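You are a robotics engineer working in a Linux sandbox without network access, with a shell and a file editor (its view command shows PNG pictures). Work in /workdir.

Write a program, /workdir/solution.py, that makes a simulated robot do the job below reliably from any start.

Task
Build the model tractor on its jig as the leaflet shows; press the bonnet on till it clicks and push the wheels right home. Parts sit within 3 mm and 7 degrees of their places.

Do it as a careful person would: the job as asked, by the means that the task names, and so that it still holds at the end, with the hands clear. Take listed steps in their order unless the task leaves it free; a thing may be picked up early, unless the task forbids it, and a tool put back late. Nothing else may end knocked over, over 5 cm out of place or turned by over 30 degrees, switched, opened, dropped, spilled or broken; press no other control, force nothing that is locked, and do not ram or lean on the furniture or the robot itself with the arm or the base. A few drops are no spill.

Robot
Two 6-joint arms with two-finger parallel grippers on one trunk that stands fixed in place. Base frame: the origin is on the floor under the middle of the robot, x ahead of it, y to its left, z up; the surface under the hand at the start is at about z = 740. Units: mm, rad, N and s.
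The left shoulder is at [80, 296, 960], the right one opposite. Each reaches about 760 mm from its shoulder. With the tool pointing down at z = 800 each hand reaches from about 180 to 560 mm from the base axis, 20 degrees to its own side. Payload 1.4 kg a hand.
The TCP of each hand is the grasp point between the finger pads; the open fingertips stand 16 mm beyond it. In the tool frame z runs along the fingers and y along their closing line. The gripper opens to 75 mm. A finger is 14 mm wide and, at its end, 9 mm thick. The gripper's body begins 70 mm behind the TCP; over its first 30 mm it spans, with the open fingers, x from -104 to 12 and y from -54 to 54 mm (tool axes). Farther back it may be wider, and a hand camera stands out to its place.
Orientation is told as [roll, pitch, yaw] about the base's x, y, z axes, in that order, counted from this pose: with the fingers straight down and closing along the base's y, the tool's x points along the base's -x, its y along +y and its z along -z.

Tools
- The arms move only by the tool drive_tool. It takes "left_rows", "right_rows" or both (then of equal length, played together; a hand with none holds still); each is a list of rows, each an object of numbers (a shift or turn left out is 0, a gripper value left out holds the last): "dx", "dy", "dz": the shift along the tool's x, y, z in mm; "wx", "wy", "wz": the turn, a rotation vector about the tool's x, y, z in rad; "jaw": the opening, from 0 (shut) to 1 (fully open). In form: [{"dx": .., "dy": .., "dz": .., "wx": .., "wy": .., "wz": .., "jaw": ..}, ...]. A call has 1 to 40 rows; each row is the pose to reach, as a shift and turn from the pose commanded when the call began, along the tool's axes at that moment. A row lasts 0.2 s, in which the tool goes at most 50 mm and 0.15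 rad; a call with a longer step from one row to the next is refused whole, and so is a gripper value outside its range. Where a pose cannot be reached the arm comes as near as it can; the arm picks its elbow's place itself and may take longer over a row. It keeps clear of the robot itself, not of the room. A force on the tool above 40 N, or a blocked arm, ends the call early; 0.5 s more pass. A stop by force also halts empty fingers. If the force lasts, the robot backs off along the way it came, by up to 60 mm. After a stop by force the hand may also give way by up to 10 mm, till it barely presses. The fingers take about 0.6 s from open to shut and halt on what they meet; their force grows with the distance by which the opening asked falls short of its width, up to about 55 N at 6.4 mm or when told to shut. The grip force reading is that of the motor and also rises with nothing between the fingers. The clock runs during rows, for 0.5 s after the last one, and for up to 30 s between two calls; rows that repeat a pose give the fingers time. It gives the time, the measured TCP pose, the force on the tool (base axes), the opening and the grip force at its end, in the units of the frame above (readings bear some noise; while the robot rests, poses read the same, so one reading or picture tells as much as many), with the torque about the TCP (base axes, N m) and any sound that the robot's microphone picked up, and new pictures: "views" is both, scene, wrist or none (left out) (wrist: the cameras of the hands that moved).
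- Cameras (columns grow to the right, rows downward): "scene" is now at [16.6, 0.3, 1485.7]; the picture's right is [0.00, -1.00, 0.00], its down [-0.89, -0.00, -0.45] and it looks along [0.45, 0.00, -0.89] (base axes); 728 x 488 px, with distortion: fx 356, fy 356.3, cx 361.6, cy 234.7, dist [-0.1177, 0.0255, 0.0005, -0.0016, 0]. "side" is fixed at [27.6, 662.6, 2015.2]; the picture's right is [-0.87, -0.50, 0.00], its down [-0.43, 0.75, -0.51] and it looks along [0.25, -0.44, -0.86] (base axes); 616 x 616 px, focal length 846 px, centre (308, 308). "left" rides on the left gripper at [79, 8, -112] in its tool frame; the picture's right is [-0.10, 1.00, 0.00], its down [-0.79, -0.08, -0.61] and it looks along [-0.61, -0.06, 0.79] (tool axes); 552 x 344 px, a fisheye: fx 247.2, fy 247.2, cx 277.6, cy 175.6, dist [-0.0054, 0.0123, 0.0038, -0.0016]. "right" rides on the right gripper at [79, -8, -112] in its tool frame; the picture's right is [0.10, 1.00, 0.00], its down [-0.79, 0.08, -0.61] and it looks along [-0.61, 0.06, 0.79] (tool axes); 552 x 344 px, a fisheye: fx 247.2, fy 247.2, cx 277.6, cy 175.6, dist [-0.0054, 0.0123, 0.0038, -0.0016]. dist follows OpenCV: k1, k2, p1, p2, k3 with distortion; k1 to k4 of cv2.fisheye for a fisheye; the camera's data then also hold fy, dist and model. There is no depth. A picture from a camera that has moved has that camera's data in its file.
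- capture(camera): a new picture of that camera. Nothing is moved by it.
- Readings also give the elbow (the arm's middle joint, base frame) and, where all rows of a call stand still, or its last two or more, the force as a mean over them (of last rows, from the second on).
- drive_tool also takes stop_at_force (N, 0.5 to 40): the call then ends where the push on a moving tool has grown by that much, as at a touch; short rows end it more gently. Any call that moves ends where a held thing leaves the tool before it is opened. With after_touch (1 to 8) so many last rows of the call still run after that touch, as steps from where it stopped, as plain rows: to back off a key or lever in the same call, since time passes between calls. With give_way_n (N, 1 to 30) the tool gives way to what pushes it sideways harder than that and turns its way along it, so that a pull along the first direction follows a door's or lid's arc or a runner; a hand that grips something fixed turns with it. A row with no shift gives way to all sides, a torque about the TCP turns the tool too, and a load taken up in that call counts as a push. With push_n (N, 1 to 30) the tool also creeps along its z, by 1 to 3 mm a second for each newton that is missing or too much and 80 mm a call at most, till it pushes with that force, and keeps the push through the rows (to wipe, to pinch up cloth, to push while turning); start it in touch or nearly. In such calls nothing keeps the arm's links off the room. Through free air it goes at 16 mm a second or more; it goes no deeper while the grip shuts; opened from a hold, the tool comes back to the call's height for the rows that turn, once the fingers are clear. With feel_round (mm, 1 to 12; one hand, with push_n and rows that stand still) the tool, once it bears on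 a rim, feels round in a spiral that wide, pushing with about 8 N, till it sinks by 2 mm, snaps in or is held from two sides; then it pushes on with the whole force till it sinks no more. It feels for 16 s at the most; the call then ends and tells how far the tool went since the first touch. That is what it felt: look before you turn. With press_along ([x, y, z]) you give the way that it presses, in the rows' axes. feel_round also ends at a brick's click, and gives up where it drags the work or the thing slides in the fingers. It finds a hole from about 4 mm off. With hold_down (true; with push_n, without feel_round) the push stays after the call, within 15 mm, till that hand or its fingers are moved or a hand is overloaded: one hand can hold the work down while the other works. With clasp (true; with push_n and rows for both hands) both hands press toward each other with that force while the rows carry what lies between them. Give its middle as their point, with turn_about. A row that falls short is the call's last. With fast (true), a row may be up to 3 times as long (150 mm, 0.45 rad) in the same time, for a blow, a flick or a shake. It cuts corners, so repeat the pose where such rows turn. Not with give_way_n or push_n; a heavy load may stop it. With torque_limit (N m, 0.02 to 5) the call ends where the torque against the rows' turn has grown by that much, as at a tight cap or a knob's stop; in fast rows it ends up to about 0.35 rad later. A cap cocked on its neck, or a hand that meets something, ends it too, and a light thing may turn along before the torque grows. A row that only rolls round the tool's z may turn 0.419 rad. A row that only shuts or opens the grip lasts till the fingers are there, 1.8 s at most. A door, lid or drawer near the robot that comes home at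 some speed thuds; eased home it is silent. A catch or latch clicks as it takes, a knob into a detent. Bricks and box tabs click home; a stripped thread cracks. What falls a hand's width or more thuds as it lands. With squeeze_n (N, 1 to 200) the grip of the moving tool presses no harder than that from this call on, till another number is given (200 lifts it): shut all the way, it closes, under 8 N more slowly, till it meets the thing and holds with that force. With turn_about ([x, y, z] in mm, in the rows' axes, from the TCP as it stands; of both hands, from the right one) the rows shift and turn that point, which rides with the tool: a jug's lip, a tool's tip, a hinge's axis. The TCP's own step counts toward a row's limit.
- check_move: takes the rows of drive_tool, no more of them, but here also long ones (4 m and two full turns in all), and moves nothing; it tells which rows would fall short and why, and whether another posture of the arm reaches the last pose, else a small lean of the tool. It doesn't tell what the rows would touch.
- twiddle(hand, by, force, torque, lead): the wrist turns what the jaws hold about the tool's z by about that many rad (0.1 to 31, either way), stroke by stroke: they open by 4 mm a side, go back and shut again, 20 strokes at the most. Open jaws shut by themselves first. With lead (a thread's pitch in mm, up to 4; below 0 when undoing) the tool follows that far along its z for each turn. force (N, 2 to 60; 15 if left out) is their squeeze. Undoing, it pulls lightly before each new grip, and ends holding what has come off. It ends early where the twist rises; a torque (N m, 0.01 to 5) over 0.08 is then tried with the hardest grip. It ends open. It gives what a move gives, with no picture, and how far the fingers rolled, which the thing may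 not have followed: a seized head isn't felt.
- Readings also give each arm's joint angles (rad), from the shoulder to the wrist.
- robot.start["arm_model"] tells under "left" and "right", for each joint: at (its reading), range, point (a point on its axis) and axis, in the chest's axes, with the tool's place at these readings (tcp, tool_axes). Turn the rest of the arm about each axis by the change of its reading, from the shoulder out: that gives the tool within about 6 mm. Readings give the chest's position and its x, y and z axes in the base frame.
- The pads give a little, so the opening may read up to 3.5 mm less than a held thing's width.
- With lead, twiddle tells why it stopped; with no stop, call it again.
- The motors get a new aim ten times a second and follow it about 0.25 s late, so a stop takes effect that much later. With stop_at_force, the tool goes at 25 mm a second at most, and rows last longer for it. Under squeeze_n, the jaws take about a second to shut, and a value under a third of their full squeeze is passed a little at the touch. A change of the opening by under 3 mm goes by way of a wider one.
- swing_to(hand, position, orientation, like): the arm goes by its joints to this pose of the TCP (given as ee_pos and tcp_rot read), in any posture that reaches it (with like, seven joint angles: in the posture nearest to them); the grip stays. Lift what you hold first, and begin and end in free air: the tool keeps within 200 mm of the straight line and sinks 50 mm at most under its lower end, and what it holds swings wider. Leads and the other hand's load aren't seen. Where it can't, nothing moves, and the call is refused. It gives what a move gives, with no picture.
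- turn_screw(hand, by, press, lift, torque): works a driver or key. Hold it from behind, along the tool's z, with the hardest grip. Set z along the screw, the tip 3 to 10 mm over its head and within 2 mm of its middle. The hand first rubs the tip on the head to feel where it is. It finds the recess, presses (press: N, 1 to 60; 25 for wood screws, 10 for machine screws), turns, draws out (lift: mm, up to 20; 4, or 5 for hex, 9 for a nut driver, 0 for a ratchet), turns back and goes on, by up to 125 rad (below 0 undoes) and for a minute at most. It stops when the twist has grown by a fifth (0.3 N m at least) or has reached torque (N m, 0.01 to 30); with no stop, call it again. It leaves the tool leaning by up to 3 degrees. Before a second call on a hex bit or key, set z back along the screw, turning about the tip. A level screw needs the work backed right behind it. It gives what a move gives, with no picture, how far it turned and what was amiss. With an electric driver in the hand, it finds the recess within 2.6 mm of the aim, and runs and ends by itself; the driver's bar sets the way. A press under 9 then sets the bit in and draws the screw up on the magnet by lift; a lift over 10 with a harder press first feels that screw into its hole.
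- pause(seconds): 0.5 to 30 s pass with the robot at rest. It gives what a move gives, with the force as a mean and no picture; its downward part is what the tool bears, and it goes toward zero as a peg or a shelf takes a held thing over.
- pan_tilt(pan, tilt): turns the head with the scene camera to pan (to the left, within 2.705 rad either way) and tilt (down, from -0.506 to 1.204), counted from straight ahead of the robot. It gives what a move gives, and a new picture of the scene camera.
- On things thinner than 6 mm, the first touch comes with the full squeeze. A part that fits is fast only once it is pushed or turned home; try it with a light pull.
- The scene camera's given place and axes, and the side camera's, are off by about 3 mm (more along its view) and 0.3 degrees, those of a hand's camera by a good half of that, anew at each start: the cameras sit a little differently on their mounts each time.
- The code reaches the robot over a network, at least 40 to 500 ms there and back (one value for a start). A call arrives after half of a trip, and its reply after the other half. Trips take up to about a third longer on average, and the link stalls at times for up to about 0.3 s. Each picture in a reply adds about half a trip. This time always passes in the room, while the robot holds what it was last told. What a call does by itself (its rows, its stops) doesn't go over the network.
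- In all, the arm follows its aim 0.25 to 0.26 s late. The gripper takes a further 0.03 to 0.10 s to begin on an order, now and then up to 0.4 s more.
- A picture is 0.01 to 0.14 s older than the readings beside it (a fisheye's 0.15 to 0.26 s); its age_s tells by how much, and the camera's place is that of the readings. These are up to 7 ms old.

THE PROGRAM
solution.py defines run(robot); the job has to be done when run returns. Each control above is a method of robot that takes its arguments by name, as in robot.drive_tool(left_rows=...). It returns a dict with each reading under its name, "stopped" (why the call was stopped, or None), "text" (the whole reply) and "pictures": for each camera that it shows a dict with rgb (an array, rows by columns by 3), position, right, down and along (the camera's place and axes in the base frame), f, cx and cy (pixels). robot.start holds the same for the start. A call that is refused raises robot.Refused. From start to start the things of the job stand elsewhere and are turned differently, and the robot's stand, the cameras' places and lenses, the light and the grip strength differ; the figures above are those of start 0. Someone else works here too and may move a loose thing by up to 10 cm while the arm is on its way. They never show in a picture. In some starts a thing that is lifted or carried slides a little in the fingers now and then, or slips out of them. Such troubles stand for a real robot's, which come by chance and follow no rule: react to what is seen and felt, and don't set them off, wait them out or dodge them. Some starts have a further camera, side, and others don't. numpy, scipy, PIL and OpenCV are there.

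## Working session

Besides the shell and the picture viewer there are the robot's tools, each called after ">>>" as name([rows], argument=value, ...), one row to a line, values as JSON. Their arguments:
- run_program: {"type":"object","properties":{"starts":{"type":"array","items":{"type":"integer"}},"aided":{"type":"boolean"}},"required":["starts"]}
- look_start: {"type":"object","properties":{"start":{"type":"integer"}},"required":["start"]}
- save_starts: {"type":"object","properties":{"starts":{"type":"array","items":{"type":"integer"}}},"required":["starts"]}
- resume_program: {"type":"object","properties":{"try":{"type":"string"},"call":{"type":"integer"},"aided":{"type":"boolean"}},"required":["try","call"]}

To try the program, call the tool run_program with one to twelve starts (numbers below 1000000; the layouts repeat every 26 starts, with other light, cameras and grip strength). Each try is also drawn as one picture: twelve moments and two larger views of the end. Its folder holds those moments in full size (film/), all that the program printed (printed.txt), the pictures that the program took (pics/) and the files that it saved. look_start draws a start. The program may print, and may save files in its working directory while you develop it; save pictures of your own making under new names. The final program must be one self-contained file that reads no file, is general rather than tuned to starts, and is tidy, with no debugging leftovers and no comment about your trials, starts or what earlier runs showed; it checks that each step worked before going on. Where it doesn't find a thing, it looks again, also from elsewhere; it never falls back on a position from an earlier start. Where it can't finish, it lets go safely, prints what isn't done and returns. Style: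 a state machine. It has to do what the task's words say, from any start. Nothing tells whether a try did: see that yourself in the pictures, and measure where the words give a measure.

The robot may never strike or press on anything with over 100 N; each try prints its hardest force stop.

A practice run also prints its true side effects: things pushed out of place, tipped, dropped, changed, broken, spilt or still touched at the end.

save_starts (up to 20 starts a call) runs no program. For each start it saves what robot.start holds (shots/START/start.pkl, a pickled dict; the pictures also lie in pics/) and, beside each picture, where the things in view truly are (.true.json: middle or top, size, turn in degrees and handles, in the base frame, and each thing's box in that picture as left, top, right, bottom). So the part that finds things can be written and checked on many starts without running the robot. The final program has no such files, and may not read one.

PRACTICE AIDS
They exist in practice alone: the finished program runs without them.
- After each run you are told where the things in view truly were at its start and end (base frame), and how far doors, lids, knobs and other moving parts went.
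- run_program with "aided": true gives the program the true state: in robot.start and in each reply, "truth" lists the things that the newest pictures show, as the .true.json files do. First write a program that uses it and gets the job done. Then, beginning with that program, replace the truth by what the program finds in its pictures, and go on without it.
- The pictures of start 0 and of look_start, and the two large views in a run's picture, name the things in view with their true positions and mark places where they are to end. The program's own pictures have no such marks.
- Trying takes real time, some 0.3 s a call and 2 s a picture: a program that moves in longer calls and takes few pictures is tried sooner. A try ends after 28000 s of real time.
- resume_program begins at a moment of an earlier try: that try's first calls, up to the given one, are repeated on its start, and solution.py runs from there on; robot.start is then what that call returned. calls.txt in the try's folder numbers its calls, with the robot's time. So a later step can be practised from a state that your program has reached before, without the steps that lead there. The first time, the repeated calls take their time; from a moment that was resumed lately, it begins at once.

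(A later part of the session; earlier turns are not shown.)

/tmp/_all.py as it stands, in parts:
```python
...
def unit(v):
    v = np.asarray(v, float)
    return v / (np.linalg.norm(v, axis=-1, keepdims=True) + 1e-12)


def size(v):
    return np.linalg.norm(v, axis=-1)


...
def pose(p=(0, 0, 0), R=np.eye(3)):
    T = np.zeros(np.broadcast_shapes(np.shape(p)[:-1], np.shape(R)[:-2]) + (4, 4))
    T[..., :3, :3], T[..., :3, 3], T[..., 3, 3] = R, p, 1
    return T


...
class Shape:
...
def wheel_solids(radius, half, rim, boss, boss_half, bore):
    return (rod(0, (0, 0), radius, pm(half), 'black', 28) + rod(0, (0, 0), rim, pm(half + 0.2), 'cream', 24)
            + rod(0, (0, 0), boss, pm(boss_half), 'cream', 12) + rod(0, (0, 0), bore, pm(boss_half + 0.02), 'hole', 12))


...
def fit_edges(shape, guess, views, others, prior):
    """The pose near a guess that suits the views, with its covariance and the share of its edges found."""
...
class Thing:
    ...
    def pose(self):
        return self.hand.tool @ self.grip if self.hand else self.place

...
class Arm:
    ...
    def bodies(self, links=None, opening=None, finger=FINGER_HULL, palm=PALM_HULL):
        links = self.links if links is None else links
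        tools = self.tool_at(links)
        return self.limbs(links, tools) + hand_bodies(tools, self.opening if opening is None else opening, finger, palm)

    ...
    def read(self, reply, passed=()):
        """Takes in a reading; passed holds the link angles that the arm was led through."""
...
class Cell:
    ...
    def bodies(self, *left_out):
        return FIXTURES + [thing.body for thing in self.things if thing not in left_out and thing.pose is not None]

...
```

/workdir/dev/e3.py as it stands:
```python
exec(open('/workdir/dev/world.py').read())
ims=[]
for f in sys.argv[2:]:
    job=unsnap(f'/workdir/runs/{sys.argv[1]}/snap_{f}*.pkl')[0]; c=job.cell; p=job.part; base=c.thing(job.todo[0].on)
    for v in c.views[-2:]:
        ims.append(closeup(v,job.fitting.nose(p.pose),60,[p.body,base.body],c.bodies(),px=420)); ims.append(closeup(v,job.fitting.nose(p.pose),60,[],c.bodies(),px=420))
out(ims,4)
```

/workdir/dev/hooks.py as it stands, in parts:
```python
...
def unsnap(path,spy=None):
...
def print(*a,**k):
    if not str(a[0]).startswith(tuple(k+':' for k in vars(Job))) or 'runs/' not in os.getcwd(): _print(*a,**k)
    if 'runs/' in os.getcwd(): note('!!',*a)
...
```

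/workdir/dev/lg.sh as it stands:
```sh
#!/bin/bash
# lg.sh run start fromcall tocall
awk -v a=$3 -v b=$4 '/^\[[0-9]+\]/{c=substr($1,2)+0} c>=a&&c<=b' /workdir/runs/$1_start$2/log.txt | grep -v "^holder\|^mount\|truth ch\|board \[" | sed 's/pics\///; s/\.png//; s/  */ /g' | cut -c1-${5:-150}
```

View /workdir/v/a.png

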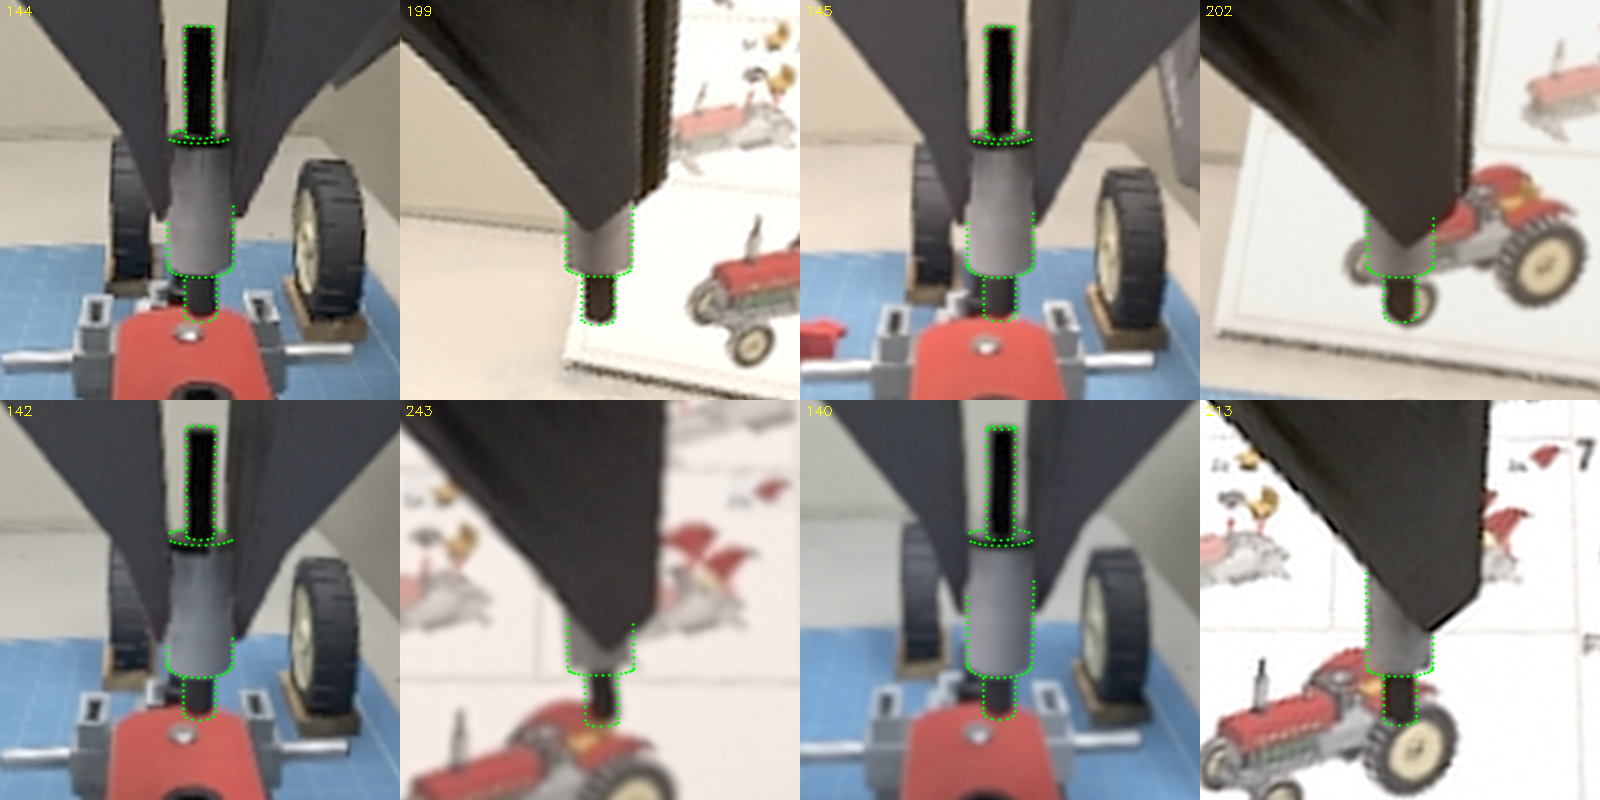

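```bash
cd /workdir; OMP_NUM_THREADS=1 python3 dev/e3.py 028_start6 0638 0709; dev/lg.sh 028 6 567 580 140 | head -8;  dev/lg.sh 028 6 638 650 140 | head -8
```

```text
[567] recover front wheel, right
 finds (-1.6 -3.5 -1.0|-0.5 -0.2 7.8) 0.72 73 619_left
 plan 2.7 insert/left
[570] insert front wheel, right
 grip (0.2 1.1 -0.0|-1.5 0.3 -0.0) [55.8 55.8 54.9] 189 628_right
[578] enter front wheel, right
 hover [22.9 2.5 -1.8|-0.6 0.1 0.2] 0.57 bias [ 1.3 2.3 -2.2] [-0.6 0.1 0.4] base (0.1 0.2 0.1|0.0 0.1 0.6) 2
 peck [ 0. -0. 0.] 2.3 [ 0. -0.8 -4.9] [18.7 -0.6 -4.8|0.5 -1.4 -0.2] 0.55 636_right
[638] recover front wheel, right
 finds (-0.1 -2.8 -0.4|19.9 -0.6 -0.3) 0.76 69 692_left
 plan 4.9 insert/left
 plan 4.9 insert/left
[641] insert front wheel, right
 grip (0.3 3.7 -0.8|0.5 -0.0 0.2) [59.3 59.2 58.5] 158 700_right
[649] enter front wheel, right
 hover [25.5 1.7 -0.5|0.3 -0.1 -0.1] 0.60 bias [ 4. 1.5 -0.6] [ 0.3 -0.1 -0.1] base (-0.1 -0.0 0.1|-0.0 -0.0 0.3) 2
```

View /workdir/v/a.png

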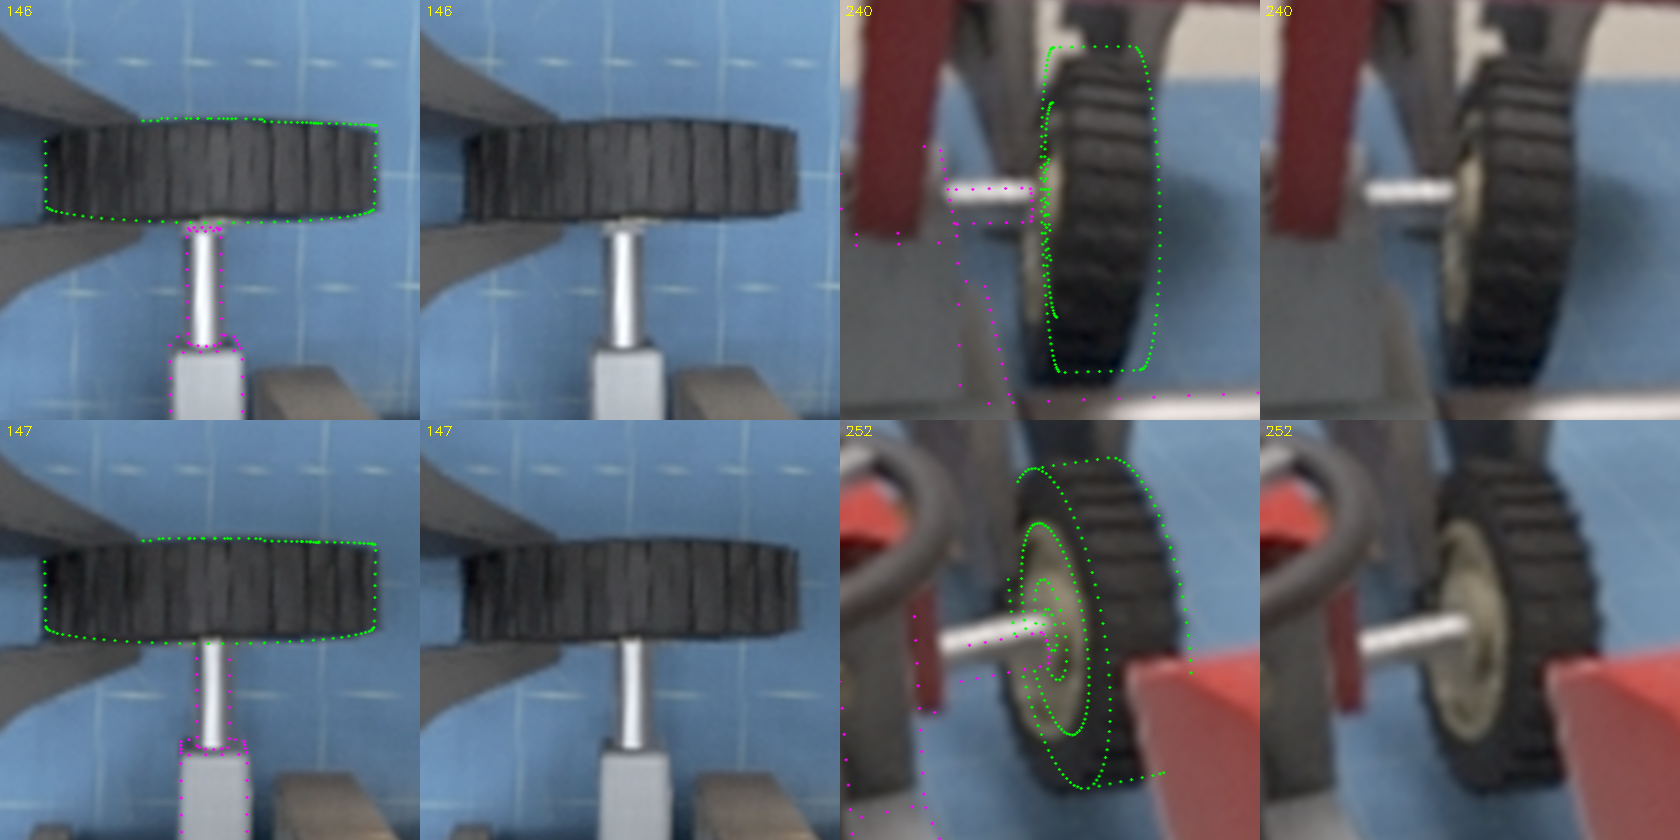

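```bash
cd /workdir; sed -n 1,125p src/50_* | grep -v '^$' | head -125; cat > dev/t.py <<'EOF'
exec(open('/workdir/dev/world.py').read())
res={'front wheel':[], 'rear wheel':[]}
P={'front wheel':(5.75, 15.3, 7.3, 6.45, 3.1),'rear wheel':(10.05, 26.7, 7.5, 10.9, 4.1)}
RS={'front wheel':np.arange(22.2,24.8,0.3),'rear wheel':np.arange(39.9,42.5,0.3)}
SH={k:[Shape(wheel_solids(r,*P[k]),2) for r in RS[k]] for k in P}
for p in sorted(glob.glob(f'/workdir/runs/028_start*/snap_*_release.pkl'))+sorted(glob.glob(f'/workdir/runs/028_start*/snap_*_push_home.pkl')):
    job=unsnap(p)[0]; t=job.part
    if t.kind not in P: continue
    c=job.cell
    for v in c.views[-2:]:
        if v.trust<1: continue
        d=unit(t.pose[:3,3]-v.eye); ax=t.pose[:3,0]
        W=np.eye(6)/np.array([1,1,1,1e-3,1e-3,1e-3])**2; W[:3,:3]+=np.outer(d,d)*400
        sh=[fit_edges(s,t.pose,[v],c.bodies(t),W).share for s in SH[t.kind]]
        res[t.kind].append((np.degrees(np.arcsin(abs(d@ax))),RS[t.kind][np.argmax(np.convolve(sh,[1,2,1],'same'))],max(sh)*100,size(t.pose[:3,3]-v.eye)))
for k,r in res.items(): print(k,np.array(sorted(r)).round(1).tolist())
EOF
OMP_NUM_THREADS=1 python3 dev/t.py
```

```text
# ----------------------------------------------------------------------------------------------
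# Pictures, and fitting a shape's edges to them. A body is a pair of a shape and its pose.
# ----------------------------------------------------------------------------------------------
MAT_COLOUR = np.array([85.0, 122.0, 158.0])
# With the white balance set by the mat: the ends and the width of each paint's streak of chroma, and its brightness.
PAINTS = {
    'mat': (-0.245 - 0.135j, -0.30 - 0.165j, 0.015, 35, 180),
    'line': (-0.25 - 0.14j, 0j, 0.015, 120, 300),
    'table': (0.035 + 0.028j, 0.08 + 0.065j, 0.012, 110, 300),
    'floor': (0j, 0.22 + 0.09j, 0.03, 0, 130),
    'wood': (0.1 + 0.07j, 0.3 + 0.2j, 0.03, 18, 200),
    'red': (0.24 + 0.01j, 1.05 + 0.03j, 0.05, 20, 230),
    'yellow': (0.2 + 0.26j, 0.58 + 0.44j, 0.06, 45, 240),
    'green': (-0.04 + 0.085j, -0.19 + 0.01j, 0.03, 16, 130),
    'cream': (-0.02 + 0.03j, 0.16 + 0.16j, 0.03, 55, 240),
    'black': (-0.15 - 0.09j, 0.04 + 0.03j, 0.02, 0, 100),
    'grille': (-0.18 - 0.11j, 0.07 + 0.05j, 0.02, 0, 150),
    'grey': (-0.07 - 0.04j, 0.02 + 0.02j, 0.015, 45, 300),
    'steel': (-0.19 - 0.11j, 0.08 + 0.05j, 0.02, 55, 400),
}
PAINTS['hole'] = PAINTS['robot'] = PAINTS['black']
def likeness(colours, paint):
    """How well colours suit a paint, from 0 to 1."""
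    start, end, width, dark, light = PAINTS[paint]
    level = colours.mean(-1) + 10
    along = (colours @ np.exp(2j * np.pi / 3 * np.arange(3)) / (1.5 * level) - start) * abs(end - start) / (end - start)
    off = np.maximum(np.abs(along - np.clip(along.real, 0, abs(end - start))) - width, 0) / (0.012 + 0.9 / level)
    beyond = np.log(level / np.clip(level, dark + 10, light + 10)) / 0.12
    return np.exp(-0.5 * np.minimum(off ** 2 + beyond ** 2, 50))
def reach_along(bodies, eye, dirs):
    """How far each ray from the eye gets before it meets one of the bodies."""
    reach = np.full(len(dirs), np.inf)
    for shape, T in bodies:
        reach = np.minimum(reach, shape.hits(apply(inv(T), eye), dirs @ T[:3, :3])[0])
    return reach
def in_frame(lens, pts, border):
    """Pixels of points given in camera axes, and whether the picture holds them."""
    uv = lens.project(pts)
    inside = (uv > border).all(-1) & (uv < (lens.width - border, lens.height - border)).all(-1) & (pts[..., 2] > 0)
    return uv, inside & (size(uv - lens.c) < (268 - border if lens.fisheye else 380))
def white_balance(rgb, otherwise):
    mat = rgb[::2, ::2][mat_mask(rgb)[::2, ::2]]
    return MAT_COLOUR / np.median(mat, 0) if len(mat) > 1000 else otherwise
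class View:
    """A picture, the pose of its camera, and the bodies of the robot as they were then."""
    def __init__(self, picture, cam, robot, balance, trust=1.0):
        self.rgb, self.lens, self.cam, self.robot = picture['rgb'], Lens(picture), cam, robot
        self.balance, self.trust, self.eye = balance, trust, cam[:3, 3]
    def pixels(self, pts, border=4):
        return in_frame(self.lens, apply(inv(self.cam), pts), border)
    def sees(self, pts, others):
        d = pts - self.eye
        return self.pixels(pts)[1] & (reach_along([*self.robot, *others], self.eye, unit(d)) > size(d) - 1)
    def colours(self, uv):
        """Balanced colours at a grid of pixels."""
        found = cv2.remap(self.rgb, uv.astype(np.float32), None, cv2.INTER_CUBIC, borderMode=cv2.BORDER_REPLICATE)
        return found * self.balance
    def steps(self, uv, normals, span, sides):
        """Places (px along each normal) and odds of the likeliest steps in colour between the paints of two sides."""
        ts = np.arange(-span - 1.5, span + 1.51, 0.5)
        at, along = uv[:, None] + normals[:, None] * ts[:, None], (normals[:, ::-1] * [0.8, -0.8])[:, None]
        profile = sum(self.colours(at + k * along) for k in (-1, 0, 1)) / 3
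        tone = 14 * np.sqrt(profile + 25)
        slope = size(tone[:, 2:] - tone[:, :-2])
        before, here, after = slope[:, 1:-3], slope[:, 2:-2], slope[:, 3:-1]
        places = ts[3:-3] + 0.25 * (before - after) / np.minimum(before - 2 * here + after, -1e-6)
        odds = np.clip((here - 3.5) / 24, 0, 1) * (here > before) * (here >= after)
        for paints, facing, colours in zip(sides, sides[::-1], (profile[:, :-6], profile[:, 6:])):
            for paint in set(paints) | set(facing) - {''}:
                if paint:
                    mine, beside = paints == paint, (paints == '') & (facing == paint)
                    odds[mine] *= 0.15 + 0.85 * likeness(colours[mine], paint)
                    odds[beside] *= 1 - 0.75 * likeness(colours[beside], paint)
        best = np.argsort(-odds, 1)[:, :4]
        return np.take_along_axis(places, best, 1), np.take_along_axis(odds, best, 1)
    def trace(self, shape, T, others, doubt):
        """For the edges that show: slopes (px) for a nudge of the pose, steps found within doubt (mm), and weights."""
        edges, eye = shape.edges, apply(inv(T), self.eye)
        d = edges.p - eye
        a, b = (edges.n1 * unit(d)).sum(1), (edges.n2 * unit(d)).sum(1)
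        some = np.nonzero((a * b < 0) | (edges.sharp & (np.maximum(a, b) < -0.12)))[0]
        some = some[self.sees(apply(T, edges.p[some]), others)]
        some = some[shape.hits(eye, unit(d[some]))[0] > size(d[some]) - 0.8]
        if len(some) < 4:
            return np.zeros((0, 6)), np.zeros((0, 4)), np.zeros((0, 4)), np.zeros(0)
        pts = apply(T, edges.p[some])
        uv = self.pixels(pts)[0]
        slopes = np.stack([self.pixels(pts + 0.01 * e)[0] - uv for e in np.eye(3)], -1) * 100
        along = np.einsum('nij,nj->ni', slopes, edges.t[some] @ T[:3, :3].T)
        normals = unit(along)[:, ::-1] * [1, -1]
        J = np.einsum('ni,nij->nj', normals, slopes)
        aside = (1.5 * J / (J * J).sum(1, keepdims=True)) @ T[:3, :3]
        sides = [shape.paints_met(eye, d[some] + k * aside) for k in (-1, 1)]
        span = np.clip(np.ceil(doubt * np.median(size(J))), 3, 16)
        weights = np.minimum(size(along) * shape.spacing / 2, 1) * np.where(sides[0] == sides[1], 0.5, 1)
        weights *= np.where((np.array(shape.paints)[edges.solid[some]] == 'steel') & edges.sharp[some], 0.3, 1)
        return np.hstack([J, np.cross(pts - T[:3, 3], J)]), *self.steps(uv, normals, span, sides), weights
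def leeway(shift, degrees):
    """The information that stands for so much doubt about a pose."""
    return np.diag(np.r_[np.broadcast_to(shift, 3), deg(np.broadcast_to(degrees, 3))] ** -2.0)
FAIR_SHARE = 0.35
SCATTER = np.random.default_rng(0).normal(size=(24, 6)) * (np.arange(24) > 0)[:, None]
front wheel [[0.0, 22.5, 79.5, 261.7], [0.6, 24.3, 12.2, 279.7], [1.0, 22.5, 83.2, 274.2], [1.2, 22.8, 65.6, 231.7], [2.6, 24.3, 76.9, 232.3], [2.8, 23.7, 72.4, 159.0], [2.8, 23.7, 70.3, 159.0], [2.9, 23.4, 73.5, 262.5], [3.4, 23.4, 71.8, 158.8], [3.5, 23.4, 64.2, 158.8], [3.5, 23.7, 68.5, 191.0], [3.6, 23.7, 65.1, 145.4], [3.7, 23.7, 65.6, 145.5], [3.7, 23.7, 82.6, 274.0], [3.9, 22.8, 65.4, 139.3], [4.0, 23.7, 60.2, 139.3], [6.9, 23.4, 78.7, 239.3], [6.9, 23.1, 69.8, 247.5], [7.5, 23.7, 69.6, 193.0], [9.7, 23.7, 66.6, 250.0], [10.1, 23.1, 74.0, 241.5], [18.2, 22.5, 71.4, 253.3], [19.4, 23.1, 69.2, 207.1], [21.5, 22.5, 66.6, 258.1], [23.0, 23.4, 63.7, 212.2], [30.9, 22.2, 0.0, 143.3], [31.2, 23.7, 47.1, 143.0], [33.3, 23.4, 58.1, 139.9], [33.3, 23.1, 57.4, 139.8], [41.4, 22.5, 57.2, 136.8], [41.8, 23.4, 55.9, 139.8], [42.0, 23.7, 50.6, 139.8], [42.2, 23.1, 54.5, 139.0], [43.0, 22.2, 0.0, 141.5], [43.2, 22.2, 0.0, 141.4]]
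rear wheel [[0.2, 41.1, 75.7, 201.4], [1.3, 42.0, 73.8, 194.6], [1.4, 41.7, 62.8, 184.2], [1.5, 41.7, 63.4, 184.3], [1.5, 41.4, 65.2, 185.8], [1.6, 41.7, 58.8, 185.5], [1.9, 41.4, 69.2, 200.3], [2.3, 41.4, 74.0, 154.7], [2.6, 41.4, 68.6, 155.1], [2.6, 41.4, 70.4, 153.5], [2.7, 41.4, 66.1, 153.5], [2.8, 41.7, 72.7, 169.3], [2.8, 41.4, 69.7, 160.4], [2.9, 41.4, 62.6, 160.4], [2.9, 41.7, 68.7, 169.4], [5.4, 41.7, 65.7, 195.2], [6.9, 41.7, 64.2, 201.9], [7.4, 42.0, 74.7, 185.7], [7.9, 40.5, 72.1, 202.9], [11.7, 41.4, 72.0, 228.5], [13.3, 41.1, 75.4, 259.5], [14.6, 41.4, 68.8, 190.9], [16.4, 41.1, 70.4, 234.2], [17.1, 40.8, 72.0, 263.8]]
```

```bash
cd /workdir; cat dev/ed.py; cat src/00_*; grep -n "sparse_skin\|FIELD_RANGE" src/40_* | head; grep -n "^def " src/10_*
```

```text
def sub(p,*pairs):
    import glob
    p=glob.glob('/workdir/src/'+p+'*')[0] if '/' not in p else p
    s=open(p).read()
    for a,b in pairs:
        assert s.count(a)==1,(p,a,s.count(a)); s=s.replace(a,b)
    open(p,'w').write(s)
"""Builds the model tractor on its jig, in the order of the leaflet."""
from contextlib import suppress
from copy import copy
from functools import cached_property, lru_cache, partial, reduce
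from itertools import count
from types import SimpleNamespace

import cv2
import numpy as np
from scipy import ndimage
from scipy.sparse.csgraph import shortest_path
from scipy.spatial import ConvexHull, KDTree
from scipy.spatial.transform import Rotation

PIXEL_ORIGIN = -0.5
FIELD_RANGE = 22.0
140:    def sparse_skin(self):
146:        origin = self.lo - FIELD_RANGE
147:        count = np.ceil((self.hi - self.lo + 2 * FIELD_RANGE) / step).astype(int) + 1
9:def unit(v):
14:def size(v):
18:def flip(R):
22:def turn(w):
28:def turn_of(R):
32:def pose(p=(0, 0, 0), R=np.eye(3)):
38:def spin(axis, degrees, p=(0, 0, 0)):
42:def inv(T):
47:def apply(T, pts):
53:def nudged(T, d):
58:def shifted(T, d):
62:def gap(A, B):
67:def apart(A, B):
73:def rigid(T):
78:def camera_pose(picture):
```

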